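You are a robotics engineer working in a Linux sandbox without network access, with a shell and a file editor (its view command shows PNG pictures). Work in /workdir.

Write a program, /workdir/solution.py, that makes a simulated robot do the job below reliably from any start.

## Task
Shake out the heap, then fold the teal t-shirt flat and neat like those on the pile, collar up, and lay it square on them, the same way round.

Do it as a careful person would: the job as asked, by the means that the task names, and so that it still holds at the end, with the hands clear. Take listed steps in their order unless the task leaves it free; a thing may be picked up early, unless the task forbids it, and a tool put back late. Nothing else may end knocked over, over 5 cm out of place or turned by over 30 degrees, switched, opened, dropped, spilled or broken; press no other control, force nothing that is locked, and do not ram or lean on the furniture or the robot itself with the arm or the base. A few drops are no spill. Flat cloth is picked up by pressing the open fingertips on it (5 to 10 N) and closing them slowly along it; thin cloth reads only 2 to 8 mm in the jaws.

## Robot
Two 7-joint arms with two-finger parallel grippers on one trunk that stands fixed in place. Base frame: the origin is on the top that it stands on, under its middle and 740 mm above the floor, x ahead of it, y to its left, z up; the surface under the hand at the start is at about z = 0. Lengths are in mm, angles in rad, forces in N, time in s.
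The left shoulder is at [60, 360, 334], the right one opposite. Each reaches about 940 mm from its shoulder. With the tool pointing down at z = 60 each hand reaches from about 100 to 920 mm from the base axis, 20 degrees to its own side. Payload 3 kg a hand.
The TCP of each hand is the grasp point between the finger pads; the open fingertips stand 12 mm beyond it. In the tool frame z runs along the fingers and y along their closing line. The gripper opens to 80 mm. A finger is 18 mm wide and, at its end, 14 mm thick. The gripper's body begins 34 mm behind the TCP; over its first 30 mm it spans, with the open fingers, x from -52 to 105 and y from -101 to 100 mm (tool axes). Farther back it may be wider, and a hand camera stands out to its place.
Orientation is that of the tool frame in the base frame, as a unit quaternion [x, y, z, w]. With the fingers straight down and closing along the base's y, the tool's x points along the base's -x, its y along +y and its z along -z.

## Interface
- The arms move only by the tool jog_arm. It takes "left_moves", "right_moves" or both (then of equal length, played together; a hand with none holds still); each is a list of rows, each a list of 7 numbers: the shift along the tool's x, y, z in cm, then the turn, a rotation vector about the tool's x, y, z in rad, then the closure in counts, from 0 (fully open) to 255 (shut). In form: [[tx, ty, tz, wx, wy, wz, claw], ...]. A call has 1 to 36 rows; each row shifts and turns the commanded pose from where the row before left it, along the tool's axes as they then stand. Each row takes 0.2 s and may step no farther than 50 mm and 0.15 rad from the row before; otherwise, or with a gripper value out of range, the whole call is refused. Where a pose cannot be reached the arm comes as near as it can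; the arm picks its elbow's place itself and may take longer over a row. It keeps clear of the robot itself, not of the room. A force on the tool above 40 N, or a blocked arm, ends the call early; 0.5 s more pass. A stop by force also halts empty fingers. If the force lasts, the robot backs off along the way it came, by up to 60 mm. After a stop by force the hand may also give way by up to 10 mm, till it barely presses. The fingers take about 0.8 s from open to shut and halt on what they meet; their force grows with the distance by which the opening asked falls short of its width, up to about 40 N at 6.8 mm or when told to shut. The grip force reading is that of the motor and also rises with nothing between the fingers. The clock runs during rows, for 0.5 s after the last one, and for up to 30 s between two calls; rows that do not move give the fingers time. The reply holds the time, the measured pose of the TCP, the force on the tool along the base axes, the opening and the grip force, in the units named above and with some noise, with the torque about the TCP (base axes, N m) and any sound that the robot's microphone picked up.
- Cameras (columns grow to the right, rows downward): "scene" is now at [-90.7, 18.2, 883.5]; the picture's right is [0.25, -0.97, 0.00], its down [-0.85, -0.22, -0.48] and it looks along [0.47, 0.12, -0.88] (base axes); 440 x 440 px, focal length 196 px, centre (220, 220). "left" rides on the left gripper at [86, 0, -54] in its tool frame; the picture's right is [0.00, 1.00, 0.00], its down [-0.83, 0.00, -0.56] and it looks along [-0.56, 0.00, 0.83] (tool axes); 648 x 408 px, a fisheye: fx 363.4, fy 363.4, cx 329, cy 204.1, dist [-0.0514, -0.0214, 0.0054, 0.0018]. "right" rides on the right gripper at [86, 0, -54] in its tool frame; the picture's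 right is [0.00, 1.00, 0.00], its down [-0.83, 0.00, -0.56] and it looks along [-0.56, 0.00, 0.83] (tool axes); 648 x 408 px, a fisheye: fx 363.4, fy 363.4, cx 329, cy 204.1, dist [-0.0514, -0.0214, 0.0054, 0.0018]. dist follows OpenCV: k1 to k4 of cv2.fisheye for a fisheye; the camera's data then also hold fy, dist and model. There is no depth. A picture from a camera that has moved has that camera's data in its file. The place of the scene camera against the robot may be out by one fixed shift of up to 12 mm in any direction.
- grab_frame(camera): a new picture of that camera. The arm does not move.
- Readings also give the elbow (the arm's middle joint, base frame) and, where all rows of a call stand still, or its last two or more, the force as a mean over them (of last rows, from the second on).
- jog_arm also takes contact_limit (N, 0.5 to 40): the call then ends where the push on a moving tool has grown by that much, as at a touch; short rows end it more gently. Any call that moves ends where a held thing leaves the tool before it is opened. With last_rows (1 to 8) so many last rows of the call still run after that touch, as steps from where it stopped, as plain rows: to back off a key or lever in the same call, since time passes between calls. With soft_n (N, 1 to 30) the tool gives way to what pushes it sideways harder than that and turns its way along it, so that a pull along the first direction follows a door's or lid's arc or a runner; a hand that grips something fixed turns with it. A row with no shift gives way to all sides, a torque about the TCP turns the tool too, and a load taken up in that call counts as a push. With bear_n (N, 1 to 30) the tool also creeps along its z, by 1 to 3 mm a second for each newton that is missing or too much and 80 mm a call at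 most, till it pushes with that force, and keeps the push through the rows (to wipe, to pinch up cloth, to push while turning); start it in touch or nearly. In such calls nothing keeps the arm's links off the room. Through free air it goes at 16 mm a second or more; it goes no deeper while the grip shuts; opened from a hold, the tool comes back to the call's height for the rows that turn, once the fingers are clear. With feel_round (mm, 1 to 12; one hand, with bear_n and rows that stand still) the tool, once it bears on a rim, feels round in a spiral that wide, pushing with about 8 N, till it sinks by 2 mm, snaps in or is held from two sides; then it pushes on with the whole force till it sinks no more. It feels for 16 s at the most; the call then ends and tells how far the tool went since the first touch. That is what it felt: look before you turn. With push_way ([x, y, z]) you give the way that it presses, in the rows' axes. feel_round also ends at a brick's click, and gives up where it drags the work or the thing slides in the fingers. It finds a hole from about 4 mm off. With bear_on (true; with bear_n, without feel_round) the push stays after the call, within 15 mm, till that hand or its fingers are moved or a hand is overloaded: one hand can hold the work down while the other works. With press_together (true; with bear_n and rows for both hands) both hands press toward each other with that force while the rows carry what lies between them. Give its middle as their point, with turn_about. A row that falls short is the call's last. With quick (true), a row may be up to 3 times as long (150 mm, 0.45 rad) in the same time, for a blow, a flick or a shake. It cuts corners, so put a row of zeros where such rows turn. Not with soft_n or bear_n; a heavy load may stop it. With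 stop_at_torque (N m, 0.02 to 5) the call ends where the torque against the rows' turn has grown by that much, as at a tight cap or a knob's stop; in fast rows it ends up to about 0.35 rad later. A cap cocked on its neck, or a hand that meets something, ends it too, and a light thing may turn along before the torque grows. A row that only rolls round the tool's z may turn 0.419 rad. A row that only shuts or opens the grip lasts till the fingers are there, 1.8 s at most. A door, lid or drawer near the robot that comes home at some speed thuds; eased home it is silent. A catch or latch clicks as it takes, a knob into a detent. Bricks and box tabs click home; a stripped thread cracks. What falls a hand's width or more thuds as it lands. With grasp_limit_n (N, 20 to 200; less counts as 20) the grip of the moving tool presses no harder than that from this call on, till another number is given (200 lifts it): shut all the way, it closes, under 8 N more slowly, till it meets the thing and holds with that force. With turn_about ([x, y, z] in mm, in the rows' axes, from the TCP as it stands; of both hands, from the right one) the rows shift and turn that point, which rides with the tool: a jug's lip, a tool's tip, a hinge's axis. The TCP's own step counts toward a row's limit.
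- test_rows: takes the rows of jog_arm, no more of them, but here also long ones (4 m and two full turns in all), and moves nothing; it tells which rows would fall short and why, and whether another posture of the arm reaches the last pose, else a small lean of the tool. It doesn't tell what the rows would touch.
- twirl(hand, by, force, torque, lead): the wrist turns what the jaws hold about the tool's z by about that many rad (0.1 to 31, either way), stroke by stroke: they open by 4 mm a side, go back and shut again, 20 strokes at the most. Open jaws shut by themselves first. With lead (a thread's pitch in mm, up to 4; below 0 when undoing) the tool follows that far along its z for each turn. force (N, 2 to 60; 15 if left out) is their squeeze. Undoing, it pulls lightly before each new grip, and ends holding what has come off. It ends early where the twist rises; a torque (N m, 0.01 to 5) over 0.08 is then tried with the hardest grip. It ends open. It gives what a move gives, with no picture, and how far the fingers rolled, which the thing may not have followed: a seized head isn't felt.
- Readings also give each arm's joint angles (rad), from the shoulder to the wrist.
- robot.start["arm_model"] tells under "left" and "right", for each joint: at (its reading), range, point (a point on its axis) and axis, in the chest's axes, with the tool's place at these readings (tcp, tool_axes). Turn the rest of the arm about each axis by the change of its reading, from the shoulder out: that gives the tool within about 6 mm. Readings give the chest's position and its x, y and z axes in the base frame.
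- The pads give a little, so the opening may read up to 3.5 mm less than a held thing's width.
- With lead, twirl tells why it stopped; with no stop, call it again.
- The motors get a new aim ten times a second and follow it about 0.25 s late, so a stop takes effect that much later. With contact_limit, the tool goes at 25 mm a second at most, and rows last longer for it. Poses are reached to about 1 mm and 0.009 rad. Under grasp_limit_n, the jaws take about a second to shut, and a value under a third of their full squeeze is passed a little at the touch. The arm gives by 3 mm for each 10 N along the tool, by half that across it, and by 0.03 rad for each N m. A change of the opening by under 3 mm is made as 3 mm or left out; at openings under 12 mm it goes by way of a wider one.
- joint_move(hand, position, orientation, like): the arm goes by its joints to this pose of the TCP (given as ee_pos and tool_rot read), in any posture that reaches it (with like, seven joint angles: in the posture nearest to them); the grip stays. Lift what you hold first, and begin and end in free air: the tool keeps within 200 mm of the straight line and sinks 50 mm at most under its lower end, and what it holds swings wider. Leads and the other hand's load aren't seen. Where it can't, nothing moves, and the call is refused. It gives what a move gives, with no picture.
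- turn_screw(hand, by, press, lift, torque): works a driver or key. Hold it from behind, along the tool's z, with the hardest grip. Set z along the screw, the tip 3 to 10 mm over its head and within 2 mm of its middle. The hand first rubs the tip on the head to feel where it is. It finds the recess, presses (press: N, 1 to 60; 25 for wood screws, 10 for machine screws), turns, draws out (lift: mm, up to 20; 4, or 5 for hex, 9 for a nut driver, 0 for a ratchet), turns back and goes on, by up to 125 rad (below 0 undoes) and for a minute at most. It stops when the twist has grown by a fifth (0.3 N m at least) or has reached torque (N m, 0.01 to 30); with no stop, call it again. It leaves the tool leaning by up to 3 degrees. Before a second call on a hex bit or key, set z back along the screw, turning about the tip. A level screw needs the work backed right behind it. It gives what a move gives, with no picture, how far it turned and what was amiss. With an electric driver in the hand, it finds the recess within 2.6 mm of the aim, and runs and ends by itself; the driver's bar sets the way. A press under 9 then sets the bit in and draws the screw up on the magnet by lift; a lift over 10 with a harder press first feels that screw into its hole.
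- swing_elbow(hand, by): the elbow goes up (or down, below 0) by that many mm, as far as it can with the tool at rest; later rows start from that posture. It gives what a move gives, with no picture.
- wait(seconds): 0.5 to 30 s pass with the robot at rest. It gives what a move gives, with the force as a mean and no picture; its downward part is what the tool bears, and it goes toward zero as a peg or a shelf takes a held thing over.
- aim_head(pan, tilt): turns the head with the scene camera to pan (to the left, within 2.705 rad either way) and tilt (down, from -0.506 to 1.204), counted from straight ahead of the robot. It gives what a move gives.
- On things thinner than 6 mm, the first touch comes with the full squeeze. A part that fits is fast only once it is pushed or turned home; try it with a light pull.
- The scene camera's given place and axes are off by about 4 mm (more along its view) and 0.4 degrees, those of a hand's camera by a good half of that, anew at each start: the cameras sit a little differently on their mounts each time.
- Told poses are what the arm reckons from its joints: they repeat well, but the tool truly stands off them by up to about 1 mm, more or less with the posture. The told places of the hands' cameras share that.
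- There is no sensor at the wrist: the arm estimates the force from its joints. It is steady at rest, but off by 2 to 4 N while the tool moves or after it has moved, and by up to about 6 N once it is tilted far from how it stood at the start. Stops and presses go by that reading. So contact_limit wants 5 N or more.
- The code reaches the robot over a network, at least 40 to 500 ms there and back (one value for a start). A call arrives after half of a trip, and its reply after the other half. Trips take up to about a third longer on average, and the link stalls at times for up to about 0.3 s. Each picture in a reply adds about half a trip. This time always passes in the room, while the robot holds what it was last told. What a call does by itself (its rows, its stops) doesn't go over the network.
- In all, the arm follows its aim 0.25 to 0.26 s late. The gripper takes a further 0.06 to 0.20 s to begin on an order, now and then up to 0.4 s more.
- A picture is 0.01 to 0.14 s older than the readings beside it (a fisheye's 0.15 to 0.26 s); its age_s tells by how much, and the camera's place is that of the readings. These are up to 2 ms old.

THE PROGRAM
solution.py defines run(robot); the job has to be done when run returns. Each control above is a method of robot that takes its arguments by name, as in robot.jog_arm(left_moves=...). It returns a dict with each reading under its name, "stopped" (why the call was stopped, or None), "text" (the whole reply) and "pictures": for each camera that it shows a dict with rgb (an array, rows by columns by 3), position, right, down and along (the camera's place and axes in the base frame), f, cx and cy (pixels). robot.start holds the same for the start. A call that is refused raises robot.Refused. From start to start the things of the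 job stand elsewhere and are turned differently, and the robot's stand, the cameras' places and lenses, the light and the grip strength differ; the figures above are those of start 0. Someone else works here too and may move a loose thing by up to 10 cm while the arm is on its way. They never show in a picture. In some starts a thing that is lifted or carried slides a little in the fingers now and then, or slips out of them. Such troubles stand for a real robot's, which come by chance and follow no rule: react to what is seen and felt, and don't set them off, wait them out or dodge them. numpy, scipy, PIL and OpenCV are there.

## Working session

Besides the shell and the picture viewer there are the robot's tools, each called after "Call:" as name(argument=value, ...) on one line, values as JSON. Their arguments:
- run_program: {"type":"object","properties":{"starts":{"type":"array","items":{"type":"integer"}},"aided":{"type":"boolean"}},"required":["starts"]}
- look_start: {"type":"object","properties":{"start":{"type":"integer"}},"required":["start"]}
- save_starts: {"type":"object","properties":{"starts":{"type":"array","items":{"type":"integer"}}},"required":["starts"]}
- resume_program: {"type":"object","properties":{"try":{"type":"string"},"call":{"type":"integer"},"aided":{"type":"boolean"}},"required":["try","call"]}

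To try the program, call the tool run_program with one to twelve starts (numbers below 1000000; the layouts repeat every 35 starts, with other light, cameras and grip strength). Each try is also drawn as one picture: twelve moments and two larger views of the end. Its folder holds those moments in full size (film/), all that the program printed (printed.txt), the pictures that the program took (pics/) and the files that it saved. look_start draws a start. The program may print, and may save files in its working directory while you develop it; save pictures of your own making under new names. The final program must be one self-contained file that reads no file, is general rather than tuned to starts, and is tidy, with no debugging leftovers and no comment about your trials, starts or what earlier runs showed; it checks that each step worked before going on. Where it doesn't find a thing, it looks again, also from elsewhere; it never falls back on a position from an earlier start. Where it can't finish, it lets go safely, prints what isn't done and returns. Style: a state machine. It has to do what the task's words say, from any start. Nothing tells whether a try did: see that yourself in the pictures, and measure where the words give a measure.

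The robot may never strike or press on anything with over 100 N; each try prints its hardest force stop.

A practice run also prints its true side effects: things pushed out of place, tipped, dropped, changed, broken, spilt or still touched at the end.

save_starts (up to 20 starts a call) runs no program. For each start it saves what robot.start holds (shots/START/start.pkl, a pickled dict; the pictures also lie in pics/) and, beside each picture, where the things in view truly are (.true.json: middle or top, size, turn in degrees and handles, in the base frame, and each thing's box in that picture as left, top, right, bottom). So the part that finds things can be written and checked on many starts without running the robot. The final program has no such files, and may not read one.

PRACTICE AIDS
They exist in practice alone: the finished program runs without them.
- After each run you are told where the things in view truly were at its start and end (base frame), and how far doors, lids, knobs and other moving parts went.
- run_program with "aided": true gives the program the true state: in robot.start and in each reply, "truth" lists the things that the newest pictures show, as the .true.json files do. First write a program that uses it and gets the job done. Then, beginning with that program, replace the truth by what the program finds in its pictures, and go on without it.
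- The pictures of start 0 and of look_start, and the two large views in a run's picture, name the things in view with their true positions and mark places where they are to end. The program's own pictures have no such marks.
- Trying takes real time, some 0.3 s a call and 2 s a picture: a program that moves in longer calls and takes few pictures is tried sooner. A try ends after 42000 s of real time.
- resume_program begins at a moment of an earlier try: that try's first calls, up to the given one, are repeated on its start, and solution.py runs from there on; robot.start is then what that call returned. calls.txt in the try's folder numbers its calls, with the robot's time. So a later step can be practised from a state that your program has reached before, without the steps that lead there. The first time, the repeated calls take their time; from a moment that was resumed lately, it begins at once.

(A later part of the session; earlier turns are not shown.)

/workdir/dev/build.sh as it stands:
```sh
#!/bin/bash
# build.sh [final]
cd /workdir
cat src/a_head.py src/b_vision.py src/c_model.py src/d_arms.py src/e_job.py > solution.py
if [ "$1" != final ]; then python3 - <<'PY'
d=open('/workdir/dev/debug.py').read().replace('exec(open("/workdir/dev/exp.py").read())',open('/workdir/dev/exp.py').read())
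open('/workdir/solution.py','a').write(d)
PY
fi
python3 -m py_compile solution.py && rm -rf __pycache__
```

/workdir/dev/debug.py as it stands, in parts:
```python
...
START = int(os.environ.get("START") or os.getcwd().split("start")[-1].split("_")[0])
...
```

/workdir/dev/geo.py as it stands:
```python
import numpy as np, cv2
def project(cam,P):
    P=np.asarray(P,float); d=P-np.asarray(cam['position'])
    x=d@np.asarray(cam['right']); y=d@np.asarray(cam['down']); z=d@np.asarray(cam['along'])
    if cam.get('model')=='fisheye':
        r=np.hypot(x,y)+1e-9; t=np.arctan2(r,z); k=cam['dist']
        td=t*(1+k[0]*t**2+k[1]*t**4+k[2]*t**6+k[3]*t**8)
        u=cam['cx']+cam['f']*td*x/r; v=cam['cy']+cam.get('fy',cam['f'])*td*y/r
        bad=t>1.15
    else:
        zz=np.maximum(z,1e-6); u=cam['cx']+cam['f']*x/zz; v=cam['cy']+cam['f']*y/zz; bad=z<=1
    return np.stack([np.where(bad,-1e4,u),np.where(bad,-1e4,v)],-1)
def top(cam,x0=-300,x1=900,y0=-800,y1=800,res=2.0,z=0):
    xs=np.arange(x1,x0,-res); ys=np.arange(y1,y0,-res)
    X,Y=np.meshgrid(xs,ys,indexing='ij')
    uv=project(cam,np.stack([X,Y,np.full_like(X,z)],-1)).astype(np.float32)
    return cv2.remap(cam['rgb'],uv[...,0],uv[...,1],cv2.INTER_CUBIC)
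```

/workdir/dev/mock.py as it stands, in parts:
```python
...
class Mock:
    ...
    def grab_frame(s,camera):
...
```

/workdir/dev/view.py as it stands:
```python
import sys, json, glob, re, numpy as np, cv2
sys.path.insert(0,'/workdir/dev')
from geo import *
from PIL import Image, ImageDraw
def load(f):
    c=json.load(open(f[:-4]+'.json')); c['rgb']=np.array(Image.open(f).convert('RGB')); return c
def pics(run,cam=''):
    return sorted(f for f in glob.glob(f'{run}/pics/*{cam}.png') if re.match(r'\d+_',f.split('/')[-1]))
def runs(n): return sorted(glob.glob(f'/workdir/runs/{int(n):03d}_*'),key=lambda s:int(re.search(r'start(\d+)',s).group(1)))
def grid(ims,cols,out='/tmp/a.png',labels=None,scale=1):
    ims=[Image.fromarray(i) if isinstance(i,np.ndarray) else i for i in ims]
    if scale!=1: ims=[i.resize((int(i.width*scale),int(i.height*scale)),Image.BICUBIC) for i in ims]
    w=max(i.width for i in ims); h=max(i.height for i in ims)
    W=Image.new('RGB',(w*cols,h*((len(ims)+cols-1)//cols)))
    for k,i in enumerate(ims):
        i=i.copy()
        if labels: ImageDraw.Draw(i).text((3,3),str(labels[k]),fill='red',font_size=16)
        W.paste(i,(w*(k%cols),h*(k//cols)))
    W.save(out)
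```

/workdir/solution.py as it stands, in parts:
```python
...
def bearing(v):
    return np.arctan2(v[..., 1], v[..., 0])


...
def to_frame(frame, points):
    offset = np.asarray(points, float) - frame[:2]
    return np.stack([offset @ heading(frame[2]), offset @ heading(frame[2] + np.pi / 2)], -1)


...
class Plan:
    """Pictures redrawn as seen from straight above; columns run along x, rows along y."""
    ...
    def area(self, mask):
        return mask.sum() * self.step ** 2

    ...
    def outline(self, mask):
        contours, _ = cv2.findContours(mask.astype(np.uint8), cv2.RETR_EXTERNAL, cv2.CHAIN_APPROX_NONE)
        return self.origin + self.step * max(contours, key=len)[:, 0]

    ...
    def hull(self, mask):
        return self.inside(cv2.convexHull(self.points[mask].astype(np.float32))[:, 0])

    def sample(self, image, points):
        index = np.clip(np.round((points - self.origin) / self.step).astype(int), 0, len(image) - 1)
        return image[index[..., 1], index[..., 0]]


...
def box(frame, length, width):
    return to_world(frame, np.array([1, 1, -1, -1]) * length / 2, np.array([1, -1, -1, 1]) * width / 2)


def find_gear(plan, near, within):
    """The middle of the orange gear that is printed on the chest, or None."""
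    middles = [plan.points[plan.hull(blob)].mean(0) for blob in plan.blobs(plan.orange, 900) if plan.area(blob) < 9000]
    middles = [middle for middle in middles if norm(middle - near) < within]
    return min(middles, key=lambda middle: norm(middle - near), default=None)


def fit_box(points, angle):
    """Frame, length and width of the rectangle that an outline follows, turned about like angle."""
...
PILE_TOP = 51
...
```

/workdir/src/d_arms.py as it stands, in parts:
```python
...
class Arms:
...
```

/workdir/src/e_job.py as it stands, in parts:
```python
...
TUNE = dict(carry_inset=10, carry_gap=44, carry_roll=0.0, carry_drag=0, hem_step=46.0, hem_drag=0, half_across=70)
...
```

```bash
cd /workdir; head -50 /tmp/mock1/log.txt; head -40 /tmp/mock2/log.txt; python3 - <<'E'
import sys; sys.path.insert(0,'dev')
from view import *
ims=[];lab=[]
for r in runs(8):
    f=pics(r,'scene')
    c=load(f[1] if len(f)>1 else f[0]); ims.append(top(c,-200,1000,-700,700,res=4)); lab.append(r.split('_')[-1])
grid(ims,4,labels=lab)
E
```

```text
STATE survey call 0 t 0.0 real 0
   1 jog 13 real 0 t 3.4  ('l', [340, 540, 380], 80, [0, 0, 0]) ('r', [340, -540, 380], 80, [0, 0, 0]) 
   2 aim_head {'pan': 0.0, 'tilt': 0.95}
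   3 grab_frame {'camera': 'scene'}
   4 jog 13 real 0 t 8.1  ('l', [661, 123, 364], 80, [0, 0, 0]) ('r', [340, -540, 380], 80, [0, 0, 0]) 
   5 grab_frame {'camera': 'left'}
   search [ 467.01 -252.31    2.43] -24.6 cpu 6.2
   pile [558.93  90.35  -0.8 ] [223. 185.] frame None creases {} 0
STATE assess call 5 t 8.1 real 6
   6 jog 9 real 0 t 11.0  ('l', [354, -76, 514], 80, [0, 0, 0]) ('r', [340, -540, 380], 80, [0, 0, 0]) 
   7 grab_frame {'camera': 'left'}
   pile [558.93  90.35  -0.8 ] [223. 185.] frame None creases {} 0
STATE pick_up call 7 t 11.0 real 7
   hold [38.52] {'right': array([261.39,  22.45,  16.  ,   0.1 ,   0.  ,   0.  ])}
   8 jog 17 real 0 t 15.5  ('l', [340, 540, 380], 80, [0, 0, 0]) ('r', [261, 22, 170], 80, [0, 0, 0]) 
   9 jog 6 real 0 t 17.5  ('r', [261, 22, 16], 40, [0, 0, 0]) 
   10 jog 6 real 0 t 19.5  ('r', [261, 22, 16], 3, [0, 0, 0]) 
   pile [558.93  90.35  -0.8 ] [223. 185.] frame None creases {} 0
STATE shake call 10 t 19.5 real 7
   search [312.02  61.58  -1.38] 33.2 cpu 0.6
   hold [38.9] {'right': array([312.02,  61.58, 540.  ,   0.19,   0.  ,   0.  ])}
   11 jog 1 real 0 t 20.5  ('l', [340, 540, 380], 80, [0, 0, 0]) 
   12 jog 12 real 0 t 23.7  ('r', [312, 62, 540], 3, [0, 0, 0]) 
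   13 jog 8 real 0 t 26.1  ('r', [312, 62, 540], 3, [0, 0, 0]) 
   14 jog 13 real 0 t 29.5  ('r', [389, -331, 130], 3, [0, 0, 0]) 
   pile [558.93  90.35  -0.8 ] [223. 185.] frame None creases {} 0
STATE spread call 14 t 29.5 real 7
   15 jog 14 real 0 t 33.1  ('l', [410, -36, 344], 80, [0, 0, 0]) 
   16 grab_frame {'camera': 'left'}
   hold [38.04] {'left': array([327.42, -10.4 ,  16.  ,  -3.01,   0.  ,  -0.  ]), 'right': array([ 389.3 , -330.8 ,  130.  ,    0.19,    0.  ,    0.  ])}
   17 jog 25 real 0 t 39.2  ('l', [327, -10, 110], 80, [0, 0, 0]) 
   18 jog 4 real 0 t 40.8  ('l', [328, -10, 16], 40, [0, 0, 0]) 
   19 jog 6 real 0 t 42.8  ('l', [328, -10, 16], 3, [0, 0, 0]) 
   search [426.62   5.58   3.62] -32.4 cpu 0.9
   hold [-26.08] {'left': array([340.73,  93.46, 323.  ,  -2.88,  -0.17,   0.  ]), 'right': array([ 459.07, -264.97,  323.  ,    0.32,    0.4 ,    0.  ])}
TROUBLE the arms cannot reach
   pile [558.93  90.35  -0.8 ] [223. 185.] frame None creases {} 0
STATE recover call 19 t 42.8 real 8
   20 jog 1 real 0 t 43.8  ('l', [328, -10, 16], 40, [0, 0, 0]) ('r', [389, -331, 130], 40, [0, 0, 0]) 
   21 jog 4 real 0 t 45.4  ('l', [328, -10, 150], 40, [0, 0, 0]) ('r', [389, -331, 150], 40, [0, 0, 0]) 
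   pile [558.93  90.35  -0.8 ] [223. 185.] frame None creases {} 0
STATE assess call 21 t 45.4 real 8
   22 jog 24 real 0 t 51.0  ('l', [340, 540, 380], 80, [0, 0, 0]) ('r', [431, -161, 514], 80, [0, 0, 0]) 
   23 grab_frame {'camera': 'right'}
   pile [558.93  90.35  -0.8 ] [223. 185.] frame None creases {} 0
STATE pick_up call 23 t 51.0 real 9
   hold [39.55] {'right': array([ 393.59, -305.06,   16.  ,    0.22,    0.  ,   -0.  ])}
   24 jog 9 real 0 t 53.9  ('l', [340, 540, 380], 80, [0, 0, 0]) ('r', [394, -305, 170], 80, [0, 0, 0]) 
   25 jog 6 real 0 t 55.9  ('r', [394, -305, 16], 40, [0, 0, 0]) 
   26 jog 6 real 0 t 57.9  ('r', [394, -305, 16], 3, [0, 0, 0]) 
STATE survey call 0 t 0.0 real 0
   1 jog 9 real 0 t 2.6  ('l', [340, 540, 380], 80, [0, 0, 0]) ('r', [340, -540, 380], 80, [0, 0, 0]) 
   2 aim_head {'pan': 0.0, 'tilt': 0.95}
   3 grab_frame {'camera': 'scene'}
   4 jog 12 real 0 t 7.1  ('l', [652, 162, 364], 80, [0, 0, 0]) ('r', [340, -540, 380], 80, [0, 0, 0]) 
   5 grab_frame {'camera': 'left'}
   6 jog 1 real 0 t 8.4  ('l', [621, 145, 364], 80, [0, 0, 0]) ('r', [340, -540, 380], 80, [0, 0, 0]) 
   7 grab_frame {'camera': 'left'}
   search [239.06 219.63   4.94] -29.3 cpu 6.0
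   pile [540.72 147.48  -0.99] [223. 187.] frame None creases {} 0
STATE assess call 7 t 8.4 real 6
   8 jog 7 real 0 t 10.9  ('l', [406, 20, 514], 80, [0, 0, 0]) ('r', [340, -540, 380], 80, [0, 0, 0]) 
   9 grab_frame {'camera': 'left'}
   pile [540.72 147.48  -0.99] [223. 187.] frame None creases {} 0
STATE pick_up call 9 t 10.9 real 6
   hold [35.98] {'right': array([373.36, 107.4 ,  16.  ,  -0.04,   0.  ,   0.  ])}
   10 jog 17 real 0 t 15.4  ('l', [340, 540, 380], 80, [0, 0, 0]) ('r', [373, 107, 170], 80, [0, 0, 0]) 
   11 jog 6 real 0 t 17.4  ('r', [373, 107, 16], 40, [0, 0, 0]) 
   12 jog 6 real 0 t 19.4  ('r', [373, 107, 16], 3, [0, 0, 0]) 
   pile [540.72 147.48  -0.99] [223. 187.] frame None creases {} 0
STATE shake call 12 t 19.4 real 7
   search [328.39  90.14  -1.45] 34.3 cpu 0.5
   hold [38.8] {'right': array([328.39,  90.14, 540.  ,   0.12,   0.  ,   0.  ])}
   13 jog 1 real 0 t 20.4  ('l', [340, 540, 380], 80, [0, 0, 0]) 
   14 jog 12 real 0 t 23.6  ('r', [328, 90, 540], 3, [0, 0, 0]) 
   15 jog 8 real 0 t 26.0  ('r', [328, 90, 540], 3, [0, 0, 0]) 
   16 jog 13 real 0 t 29.4  ('r', [375, -307, 130], 3, [0, 0, 0]) 
   pile [540.72 147.48  -0.99] [223. 187.] frame None creases {} 0
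STATE spread call 16 t 29.4 real 7
   17 jog 14 real 0 t 33.0  ('l', [419, -9, 344], 80, [0, 0, 0]) 
   18 grab_frame {'camera': 'left'}
   hold [38.03] {'left': array([338.58,  16.83,  16.  ,   0.03,   0.  ,   0.  ]), 'right': array([ 375.  , -307.2 ,  130.  ,    0.12,    0.  ,    0.  ])}
   19 jog 6 real 0 t 35.3  ('l', [339, 17, 110], 80, [0, 0, 0]) 
   20 jog 4 real 0 t 36.9  ('l', [339, 17, 16], 40, [0, 0, 0]) 
   21 jog 6 real 0 t 38.9  ('l', [339, 17, 16], 3, [0, 0, 0]) 
   search [406.08  27.77   3.63] -37.3 cpu 0.9
   hold [-34.26] {'left': array([337.65, 119.68, 323.  ,   0.2 ,   0.2 ,   0.  ]), 'right': array([ 441.81, -243.03,  323.  ,    0.28,    0.4 ,    0.  ])}
TROUBLE the arms cannot reach
   pile [540.72 147.48  -0.99] [223. 187.] frame None creases {} 0
STATE recover call 21 t 38.9 real 8
```

View /tmp/a.png

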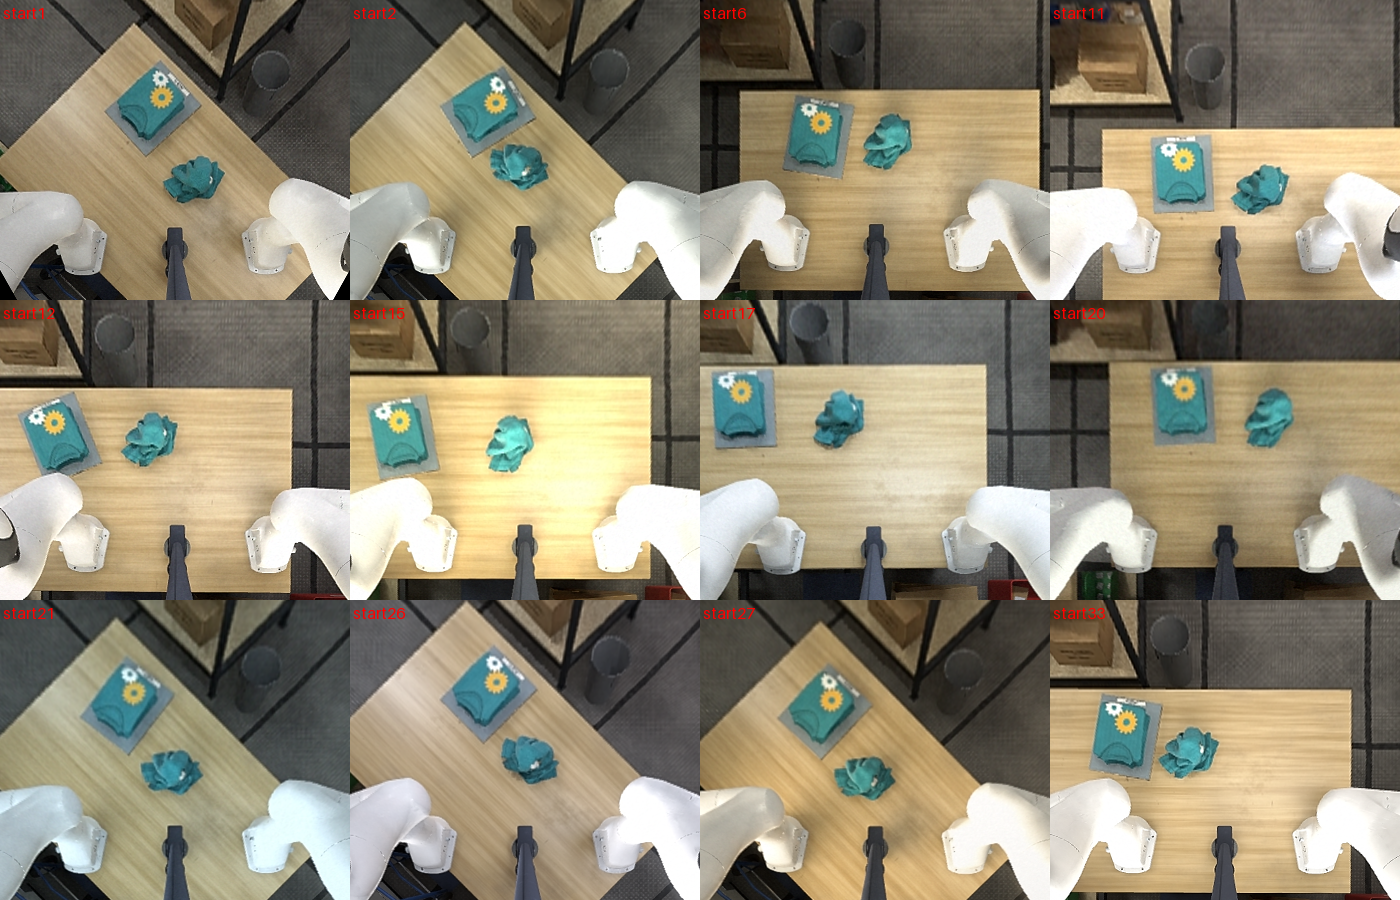

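```bash
cd /workdir; dev/build.sh final; cat > /tmp/q.py <<'E'
import sys; sys.path.insert(0,'/workdir/dev')
from view import *
exec(open('/workdir/solution.py').read())
ims=[];lab=[]
for r in runs(8):
    s=int(r.split('start')[-1])
    T=json.load(open(f'/workdir/shots/{s}/pics/000_scene.true.json'))['things']
    P=[t for t in T if t['name'].startswith('folded')]
    tp=np.array([*P[0]['centre'][:2],np.radians(P[0]['yaw']-90)]) if P else np.array([300,170,0.05])
    for f in pics(r)[3:]:
        if 'scene' in f: continue
        c=load(f)
        if np.hypot(*(np.array(c['position'][:2])-tp[:2]))>150: continue
        plan=Plan([c],tp[:2],220,PILE_TOP-12,1.5)
        gear=find_gear(plan,tp[:2],220)
        blobs=[] if gear is None else [plan.hull(b) for b in plan.blobs(plan.teal,12000)]
        blobs=[b for b in blobs if plan.sample(b,gear)]
        im=plan.rgb.astype(np.uint8).copy()
        if blobs:
            near=plan.points[blobs[0]].mean(0)
            fr,l,w=fit_box(plan.outline(blobs[0]),bearing(gear-near))
            cv2.polylines(im,[((box(fr,l,w)-plan.origin)/plan.step).round().astype(np.int32)],True,(255,0,0))
            print(s,np.round(c['position']),to_frame(tp,fr[:2]).round(1),np.degrees(fr[2]-tp[2]).round(1),round(l),round(w),to_frame(fr,gear).round(1),plan.area(plan.orange))
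        else: print(s,'none',gear)
        ims.append(im); lab.append(s)
grid(ims,4,labels=lab)
E
python3 /tmp/q.py
```

```text
1 [561.  90. 431.] [ 2.7 -0.7] -0.3 221 182 [ 41.5 -18.9] 3165.75
2 [543. 147. 432.] [ 3.  -0.2] 0.6 222 182 [ 41.9 -19.4] 3546.0
6 [433. 236. 431.] [1.4 0.1] 0.8 225 186 [ 42.5 -20.1] 3570.75
11 [300. 171. 432.] [-7.6 11.5] 0.7 221 184 [ 41.9 -18.6] 3399.75
12 [420. 462. 432.] [-0.7 -4.9] 0.1 223 184 [ 42.5 -18.8] 3424.5
15 [427. 484. 432.] [ 0.2 -1.5] 0.1 222 183 [ 42.3 -18.1] 3372.75
17 [548. 508. 431.] [-1. -3.] -0.3 224 186 [ 44.2 -18.2] 1858.5
20 [544. 166. 432.] [-3.8  0.3] -0.0 221 182 [ 42.1 -18. ] 3314.25
21 [556. 192. 431.] [ 0.9 -2. ] 1.0 222 184 [ 41.8 -18.8] 3343.5
26 [605. 149. 432.] [ 1.1 -0.6] 0.4 223 185 [ 42.3 -18.6] 3201.75
27 [539. 212. 431.] [3.5 1.1] 0.6 224 184 [ 42.3 -19. ] 3595.5
33 [431. 391. 430.] [ 1.1 -6.2] -0.4 219 182 [ 41.9 -18.2] 3213.0
```

View /tmp/a.png

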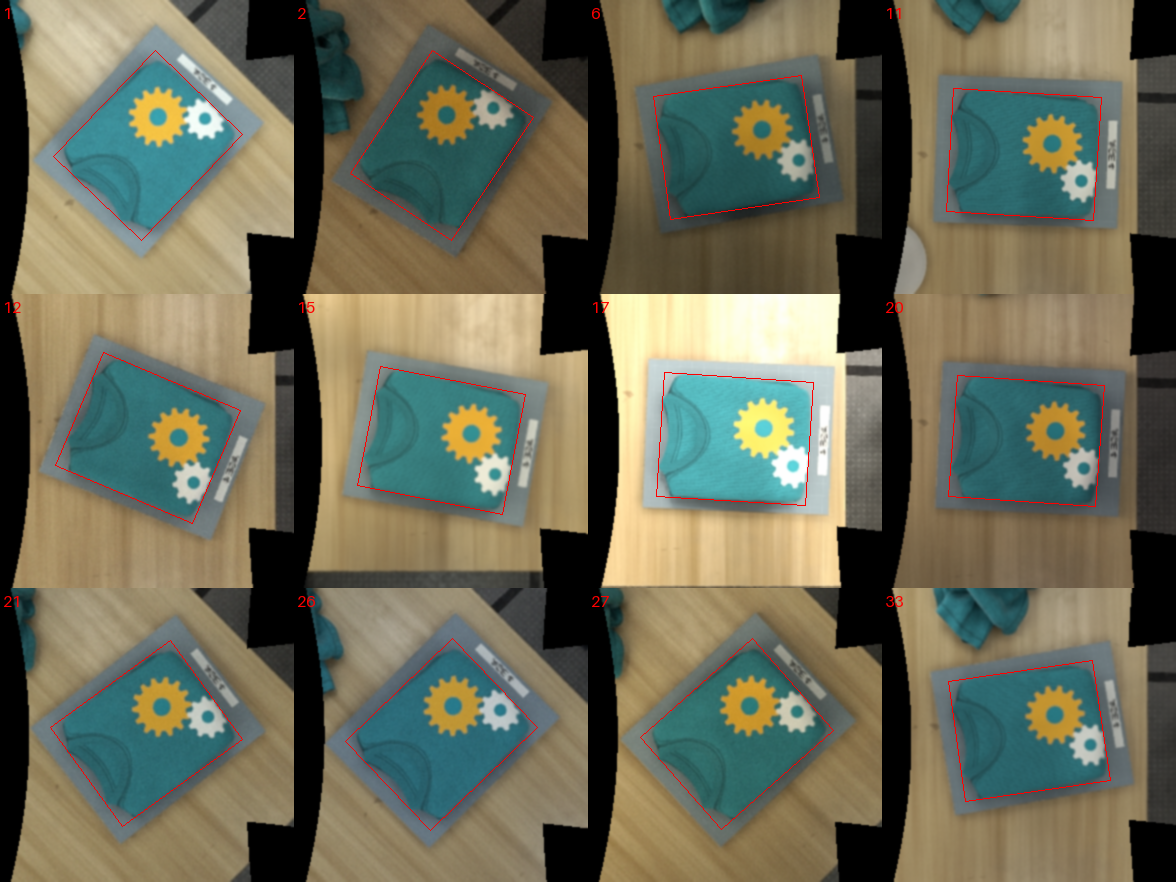

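```bash
cd /workdir; cat > dev/exp.py <<'E'
V = {0: {}, 3: dict(carry_roll=0.6), 4: dict(carry_inset=2, carry_gap=56), 5: dict(carry_inset=2, carry_gap=56, carry_roll=0.6),
     7: dict(carry_inset=20, carry_gap=64), 9: dict(carry_drag=25), 10: dict(carry_drag=25, carry_roll=0.6, hem_step=30.),
     12: dict(hem_step=30.), 15: dict(hem_step=30., carry_inset=16, carry_gap=56, carry_roll=0.6), 17: dict(hem_step=30., carry_inset=4, carry_gap=36), 20: {}, 33: dict(carry_roll=0.9)}
TUNE.update(V.get(START, {}))
_ch = Arms.check_hold
def ch(s, hands):
    s.robot.grab_frame(camera="scene"); return _ch(s, hands)
Arms.check_hold = ch
def stop(job, state, history): return len(history) > 17 or sum(h[0] == "!" for h in history) > 1
E
dev/build.sh; python3 dev/mock.py 3 33
```

```text
3: survey assess pick_up shake spread assess lay_flat assess fold_side fold_side fold_half carry check
33: survey assess pick_up shake spread assess lay_flat assess fold_side fold_side fold_half carry check
```

Call:
run_program(starts=[0,3,4,5,7,9,10,12,15,17,20,33], aided=true)

```text
start 0: the program ran to its end; ended at 259 s after 94 calls; force stops 1, the hardest at 57 N; side effects: none; picture: runs/009_start0/film.png
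truly, at the start (base frame, mm): teal t-shirt middle [414.0, 112.0, 32.0], its own corners (two of the hem, then the upper outer ends) [[488.0, 140.0, 1.0], [422.0, 111.0, 1.0], [337.0, 191.0, 1.0], [489.0, 55.0, 1.0]], the middle of its top edge [327.0, 108.0, 5.0], 21% lying open; folded teal t-shirt middle [520.0, 489.0, 40.0], turned 100.0 degrees; folded teal t-shirt middle [509.0, 477.0, 19.0], turned 98.0 degrees; shirt board middle [528.0, 486.0, 5.0], turned 99.0 degrees
truly, at the end (base frame, mm): teal t-shirt middle [424.0, -21.0, 9.0], its own corners (two of the hem, then the upper outer ends) [[248.0, -30.0, 14.0], [226.0, 17.0, 12.0], [515.0, 49.0, 24.0], [512.0, -125.0, 7.0]], the middle of its top edge [622.0, -18.0, 2.0], 50% lying open; folded teal t-shirt middle [520.0, 489.0, 40.0], turned 100.0 degrees; folded teal t-shirt middle [509.0, 477.0, 19.0], turned 98.0 degrees; shirt board middle [528.0, 486.0, 5.0], turned 99.0 degrees
survey assess pick_up shake spread assess lay_flat assess lay_flat assess lay_flat assess fold_side fold_side fold_half !stopped in row 4 (right hand): the force recover assess

start 3: the program ran to its end; ended at 99 s after 39 calls; force stops 2, the hardest at 67 N; side effects: shirt is still touched; picture: runs/009_start3/film.png
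truly, at the start (base frame, mm): teal t-shirt middle [411.0, -26.0, 32.0], its own corners (two of the hem, then the upper outer ends) [[489.0, -45.0, 1.0], [417.0, -32.0, 1.0], [392.0, 83.0, 1.0], [442.0, -116.0, 1.0]], the middle of its top edge [338.0, 20.0, 5.0], 21% lying open; folded teal t-shirt middle [458.0, 379.0, 40.0], turned 83.0 degrees; folded teal t-shirt middle [448.0, 382.0, 19.0], turned 81.0 degrees; shirt board middle [465.0, 373.0, 5.0], turned 82.0 degrees
truly, at the end (base frame, mm): teal t-shirt middle [380.0, 156.0, 7.0], its own corners (two of the hem, then the upper outer ends) [[420.0, 120.0, 2.0], [614.0, 265.0, 2.0], [525.0, -23.0, 8.0], [222.0, 208.0, 14.0]], the middle of its top edge [274.0, 17.0, 3.0], 63% lying open; shirt board middle [465.0, 373.0, 5.0], turned 82.0 degrees; folded teal t-shirt middle [458.0, 379.0, 40.0], turned 83.0 degrees; folded teal t-shirt middle [448.0, 382.0, 19.0], turned 81.0 degrees
survey assess pick_up shake spread assess pick_up !stopped in row 6 (left hand): the force  recover assess pick_up !stopped in row 6 (left hand): the force

start 4: the program ran to its end; ended at 189 s after 64 calls; force stops 0; side effects: none; picture: runs/009_start4/film.png
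truly, at the start (base frame, mm): teal t-shirt middle [438.0, -189.0, 32.0], its own corners (two of the hem, then the upper outer ends) [[516.0, -173.0, 1.0], [445.0, -191.0, 1.0], [376.0, -98.0, 1.0], [503.0, -257.0, 1.0]], the middle of its top edge [352.0, -177.0, 5.0], 21% lying open; folded teal t-shirt middle [512.0, 204.0, 40.0], turned 110.0 degrees; folded teal t-shirt middle [504.0, 194.0, 19.0], turned 107.0 degrees; shirt board middle [520.0, 202.0, 5.0], turned 108.0 degrees
truly, at the end (base frame, mm): teal t-shirt middle [387.0, -147.0, 6.0], its own corners (two of the hem, then the upper outer ends) [[388.0, -374.0, 5.0], [167.0, -161.0, 29.0], [331.0, 81.0, 17.0], [560.0, -224.0, 1.0]], the middle of its top edge [523.0, -4.0, 2.0], 84% lying open
survey assess pick_up shake spread assess lay_flat assess lay_flat assess lay_flat !a hand fell short of its way recover !a hand fell short of its way

start 5: the program ran to its end; ended at 341 s after 112 calls; force stops 0; side effects: none; picture: runs/009_start5/film.png
truly, at the start (base frame, mm): teal t-shirt middle [373.0, 26.0, 32.0], its own corners (two of the hem, then the upper outer ends) [[449.0, 3.0, 1.0], [378.0, 20.0, 1.0], [360.0, 136.0, 1.0], [398.0, -65.0, 1.0]], the middle of its top edge [302.0, 76.0, 5.0], 21% lying open; folded teal t-shirt middle [435.0, 383.0, 40.0], turned 103.0 degrees; folded teal t-shirt middle [424.0, 371.0, 19.0], turned 100.0 degrees; shirt board middle [442.0, 380.0, 5.0], turned 102.0 degrees
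truly, at the end (base frame, mm): teal t-shirt middle [383.0, 366.0, 71.0], its own corners (two of the hem, then the upper outer ends) [[369.0, 354.0, 57.0], [395.0, 361.0, 54.0], [295.0, 449.0, 19.0], [353.0, 260.0, 25.0]], the middle of its top edge [280.0, 370.0, 38.0], 25% lying open; folded teal t-shirt middle [435.0, 383.0, 40.0], turned 103.0 degrees; folded teal t-shirt middle [424.0, 371.0, 19.0], turned 100.0 degrees; shirt board middle [443.0, 380.0, 5.0], turned 102.0 degrees
survey assess pick_up shake spread assess lay_flat assess lay_flat assess lay_flat assess fold_side fold_side fold_half carry check

start 7: the program ran to its end; ended at 216 s after 83 calls; force stops 1, the hardest at 53 N; side effects: none; picture: runs/009_start7/film.png
truly, at the start (base frame, mm): teal t-shirt middle [463.0, 22.0, 32.0], its own corners (two of the hem, then the upper outer ends) [[540.0, 39.0, 1.0], [470.0, 20.0, 1.0], [398.0, 112.0, 1.0], [529.0, -45.0, 1.0]], the middle of its top edge [376.0, 31.0, 5.0], 20% lying open; folded teal t-shirt middle [508.0, 458.0, 40.0], turned 75.0 degrees; folded teal t-shirt middle [498.0, 458.0, 19.0], turned 72.0 degrees; shirt board middle [513.0, 452.0, 5.0], turned 74.0 degrees
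truly, at the end (base frame, mm): teal t-shirt middle [419.0, 10.0, 8.0], its own corners (two of the hem, then the upper outer ends) [[235.0, -126.0, 19.0], [241.0, 69.0, 52.0], [505.0, 138.0, 1.0], [498.0, -127.0, 8.0]], the middle of its top edge [615.0, 43.0, 2.0], 67% lying open
survey assess pick_up shake spread assess lay_flat assess lay_flat assess lay_flat !stopped in row 4 (left hand): the force  recover assess lay_flat assess fold_side !a side did not fold straight

start 9: the program ran to its end; ended at 143 s after 51 calls; force stops 0; side effects: shirt is still touched; picture: runs/009_start9/film.png
truly, at the start (base frame, mm): teal t-shirt middle [397.0, -38.0, 32.0], its own corners (two of the hem, then the upper outer ends) [[476.0, -31.0, 1.0], [404.0, -42.0, 1.0], [344.0, 58.0, 1.0], [455.0, -113.0, 1.0]], the middle of its top edge [313.0, -19.0, 5.0], 20% lying open; folded teal t-shirt middle [448.0, 287.0, 40.0], turned 80.0 degrees; folded teal t-shirt middle [438.0, 289.0, 19.0], turned 78.0 degrees; shirt board middle [454.0, 281.0, 5.0], turned 79.0 degrees
truly, at the end (base frame, mm): teal t-shirt middle [494.0, -88.0, 155.0], its own corners (two of the hem, then the upper outer ends) [[404.0, -112.0, 155.0], [518.0, -75.0, 423.0], [414.0, -61.0, 105.0], [607.0, -124.0, 1.0]], the middle of its top edge [525.0, -47.0, 2.0], 16% lying open
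survey assess pick_up shake spread assess lay_flat assess lay_flat !a hand fell short of its way recover shake !a hand fell short of its way

start 10: the program ran to its end; ended at 263 s after 97 calls; force stops 0; side effects: shirt is still touched; picture: runs/009_start10/film.png
truly, at the start (base frame, mm): teal t-shirt middle [391.0, -49.0, 32.0], its own corners (two of the hem, then the upper outer ends) [[469.0, -35.0, 1.0], [398.0, -51.0, 1.0], [330.0, 43.0, 1.0], [455.0, -118.0, 1.0]], the middle of its top edge [305.0, -36.0, 5.0], 20% lying open; folded teal t-shirt middle [448.0, 275.0, 40.0], turned 83.0 degrees; folded teal t-shirt middle [438.0, 279.0, 19.0], turned 80.0 degrees; shirt board middle [454.0, 270.0, 5.0], turned 81.0 degrees
truly, at the end (base frame, mm): teal t-shirt middle [414.0, -98.0, 25.0], its own corners (two of the hem, then the upper outer ends) [[378.0, -285.0, 121.0], [453.0, -68.0, 21.0], [447.0, 73.0, 5.0], [286.0, -91.0, 8.0]], the middle of its top edge [461.0, 54.0, 28.0], 32% lying open; folded teal t-shirt middle [448.0, 276.0, 40.0], turned 83.0 degrees
survey assess pick_up shake spread assess pick_up shake spread assess lay_flat assess lay_flat assess lay_flat assess pick_up shake

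start 12: the program ran to its end; ended at 248 s after 91 calls; force stops 0; side effects: none; picture: runs/009_start12/film.png
truly, at the start (base frame, mm): teal t-shirt middle [419.0, 102.0, 32.0], its own corners (two of the hem, then the upper outer ends) [[498.0, 103.0, 1.0], [425.0, 98.0, 1.0], [373.0, 202.0, 1.0], [471.0, 23.0, 1.0]], the middle of its top edge [336.0, 128.0, 5.0], 21% lying open; folded teal t-shirt middle [418.0, 462.0, 40.0], turned 113.0 degrees; folded teal t-shirt middle [410.0, 455.0, 19.0], turned 111.0 degrees; shirt board middle [426.0, 461.0, 5.0], turned 112.0 degrees
truly, at the end (base frame, mm): teal t-shirt middle [400.0, 18.0, 6.0], its own corners (two of the hem, then the upper outer ends) [[259.0, -164.0, 15.0], [224.0, 145.0, 11.0], [432.0, 214.0, 1.0], [501.0, -157.0, 1.0]], the middle of its top edge [596.0, 54.0, 2.0], 84% lying open; folded teal t-shirt middle [410.0, 455.0, 19.0], turned 111.0 degrees; folded teal t-shirt middle [418.0, 462.0, 40.0], turned 113.0 degrees; shirt board middle [426.0, 461.0, 5.0], turned 112.0 degrees
survey assess pick_up shake spread assess pick_up shake !a hand fell short of its way recover shake spread assess lay_flat assess lay_flat assess lay_flat

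start 15: the program ran to its end; ended at 120 s after 43 calls; force stops 0; side effects: shirt is still touched; picture: runs/009_start15/film.png
truly, at the start (base frame, mm): teal t-shirt middle [405.0, 55.0, 32.0], its own corners (two of the hem, then the upper outer ends) [[476.0, 91.0, 1.0], [413.0, 55.0, 1.0], [320.0, 126.0, 1.0], [486.0, 7.0, 1.0]], the middle of its top edge [319.0, 42.0, 5.0], 20% lying open; folded teal t-shirt middle [428.0, 483.0, 40.0], turned 101.0 degrees; folded teal t-shirt middle [417.0, 471.0, 19.0], turned 99.0 degrees; shirt board middle [436.0, 479.0, 5.0], turned 100.0 degrees
truly, at the end (base frame, mm): teal t-shirt middle [403.0, 139.0, 302.0], its own corners (two of the hem, then the upper outer ends) [[474.0, 114.0, 302.0], [411.0, 148.0, 558.0], [389.0, 80.0, 253.0], [457.0, 137.0, 105.0]], the middle of its top edge [368.0, 197.0, 147.0], 13% lying open; folded teal t-shirt middle [428.0, 483.0, 40.0], turned 101.0 degrees; folded teal t-shirt middle [417.0, 471.0, 19.0], turned 99.0 degrees; shirt board middle [436.0, 479.0, 5.0], turned 100.0 degrees
survey assess pick_up shake !a hand fell short of its way recover shake spread assess pick_up shake !a hand fell short of its way

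start 17: the program ran to its end; ended at 24 s after 16 calls; force stops 0; side effects: none; picture: runs/009_start17/film.png
truly, at the start (base frame, mm): teal t-shirt middle [504.0, 124.0, 32.0], its own corners (two of the hem, then the upper outer ends) [[582.0, 140.0, 1.0], [511.0, 122.0, 1.0], [442.0, 215.0, 1.0], [569.0, 56.0, 1.0]], the middle of its top edge [418.0, 135.0, 5.0], 21% lying open; folded teal t-shirt middle [547.0, 508.0, 40.0], turned 94.0 degrees; folded teal t-shirt middle [535.0, 501.0, 19.0], turned 91.0 degrees; shirt board middle [554.0, 503.0, 5.0], turned 92.0 degrees
truly, at the end (base frame, mm): teal t-shirt middle [504.0, 124.0, 32.0], its own corners (two of the hem, then the upper outer ends) [[582.0, 140.0, 1.0], [511.0, 122.0, 1.0], [442.0, 215.0, 1.0], [569.0, 56.0, 1.0]], the middle of its top edge [418.0, 135.0, 5.0], 21% lying open
survey !the pile is not to be seen recover survey !the pile is not to be seen

start 20: the program ran to its end; ended at 190 s after 70 calls; force stops 2, the hardest at 65 N; side effects: shirt board is still touched; shirt is still touched; picture: runs/009_start20/film.png
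truly, at the start (base frame, mm): teal t-shirt middle [499.0, -177.0, 32.0], its own corners (two of the hem, then the upper outer ends) [[571.0, -144.0, 1.0], [506.0, -178.0, 1.0], [417.0, -103.0, 1.0], [578.0, -229.0, 1.0]], the middle of its top edge [412.0, -186.0, 5.0], 21% lying open; folded teal t-shirt middle [545.0, 165.0, 40.0], turned 94.0 degrees; folded teal t-shirt middle [533.0, 158.0, 19.0], turned 91.0 degrees; shirt board middle [552.0, 160.0, 5.0], turned 93.0 degrees
truly, at the end (base frame, mm): teal t-shirt middle [379.0, -168.0, 7.0], its own corners (two of the hem, then the upper outer ends) [[578.0, -247.0, 13.0], [353.0, -386.0, 16.0], [470.0, -200.0, 9.0], [430.0, 56.0, 16.0]], the middle of its top edge [304.0, -8.0, 2.0], 62% lying open; folded teal t-shirt middle [533.0, 158.0, 19.0], turned 91.0 degrees; folded teal t-shirt middle [545.0, 165.0, 40.0], turned 94.0 degrees; shirt board middle [552.0, 160.0, 5.0], turned 93.0 degrees
survey assess pick_up shake spread assess lay_flat assess pick_up shake spread assess pick_up !stopped in row 6 (right hand): the force recover assess pick_up !stopped in row 6 (right hand): the force

start 33: the program ran to its end; ended at 193 s after 70 calls; force stops 0; side effects: none; picture: runs/009_start33/film.png
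truly, at the start (base frame, mm): teal t-shirt middle [370.0, 134.0, 32.0], its own corners (two of the hem, then the upper outer ends) [[448.0, 121.0, 1.0], [376.0, 129.0, 1.0], [343.0, 241.0, 1.0], [407.0, 47.0, 1.0]], the middle of its top edge [293.0, 174.0, 5.0], 20% lying open; folded teal t-shirt middle [430.0, 392.0, 40.0], turned 82.0 degrees; folded teal t-shirt middle [421.0, 396.0, 19.0], turned 79.0 degrees; shirt board middle [436.0, 387.0, 5.0], turned 80.0 degrees
truly, at the end (base frame, mm): teal t-shirt middle [322.0, -7.0, 15.0], its own corners (two of the hem, then the upper outer ends) [[196.0, 19.0, 2.0], [193.0, -67.0, 17.0], [320.0, -17.0, 12.0], [340.0, 20.0, 17.0]], the middle of its top edge [232.0, -12.0, 2.0], 27% lying open; folded teal t-shirt middle [421.0, 396.0, 19.0], turned 79.0 degrees; folded teal t-shirt middle [430.0, 392.0, 40.0], turned 82.0 degrees; shirt board middle [436.0, 387.0, 5.0], turned 80.0 degrees
survey assess pick_up shake spread assess lay_flat assess fold_side fold_side fold_half !a hand fell short of its way recover !a hand fell short of its way
```

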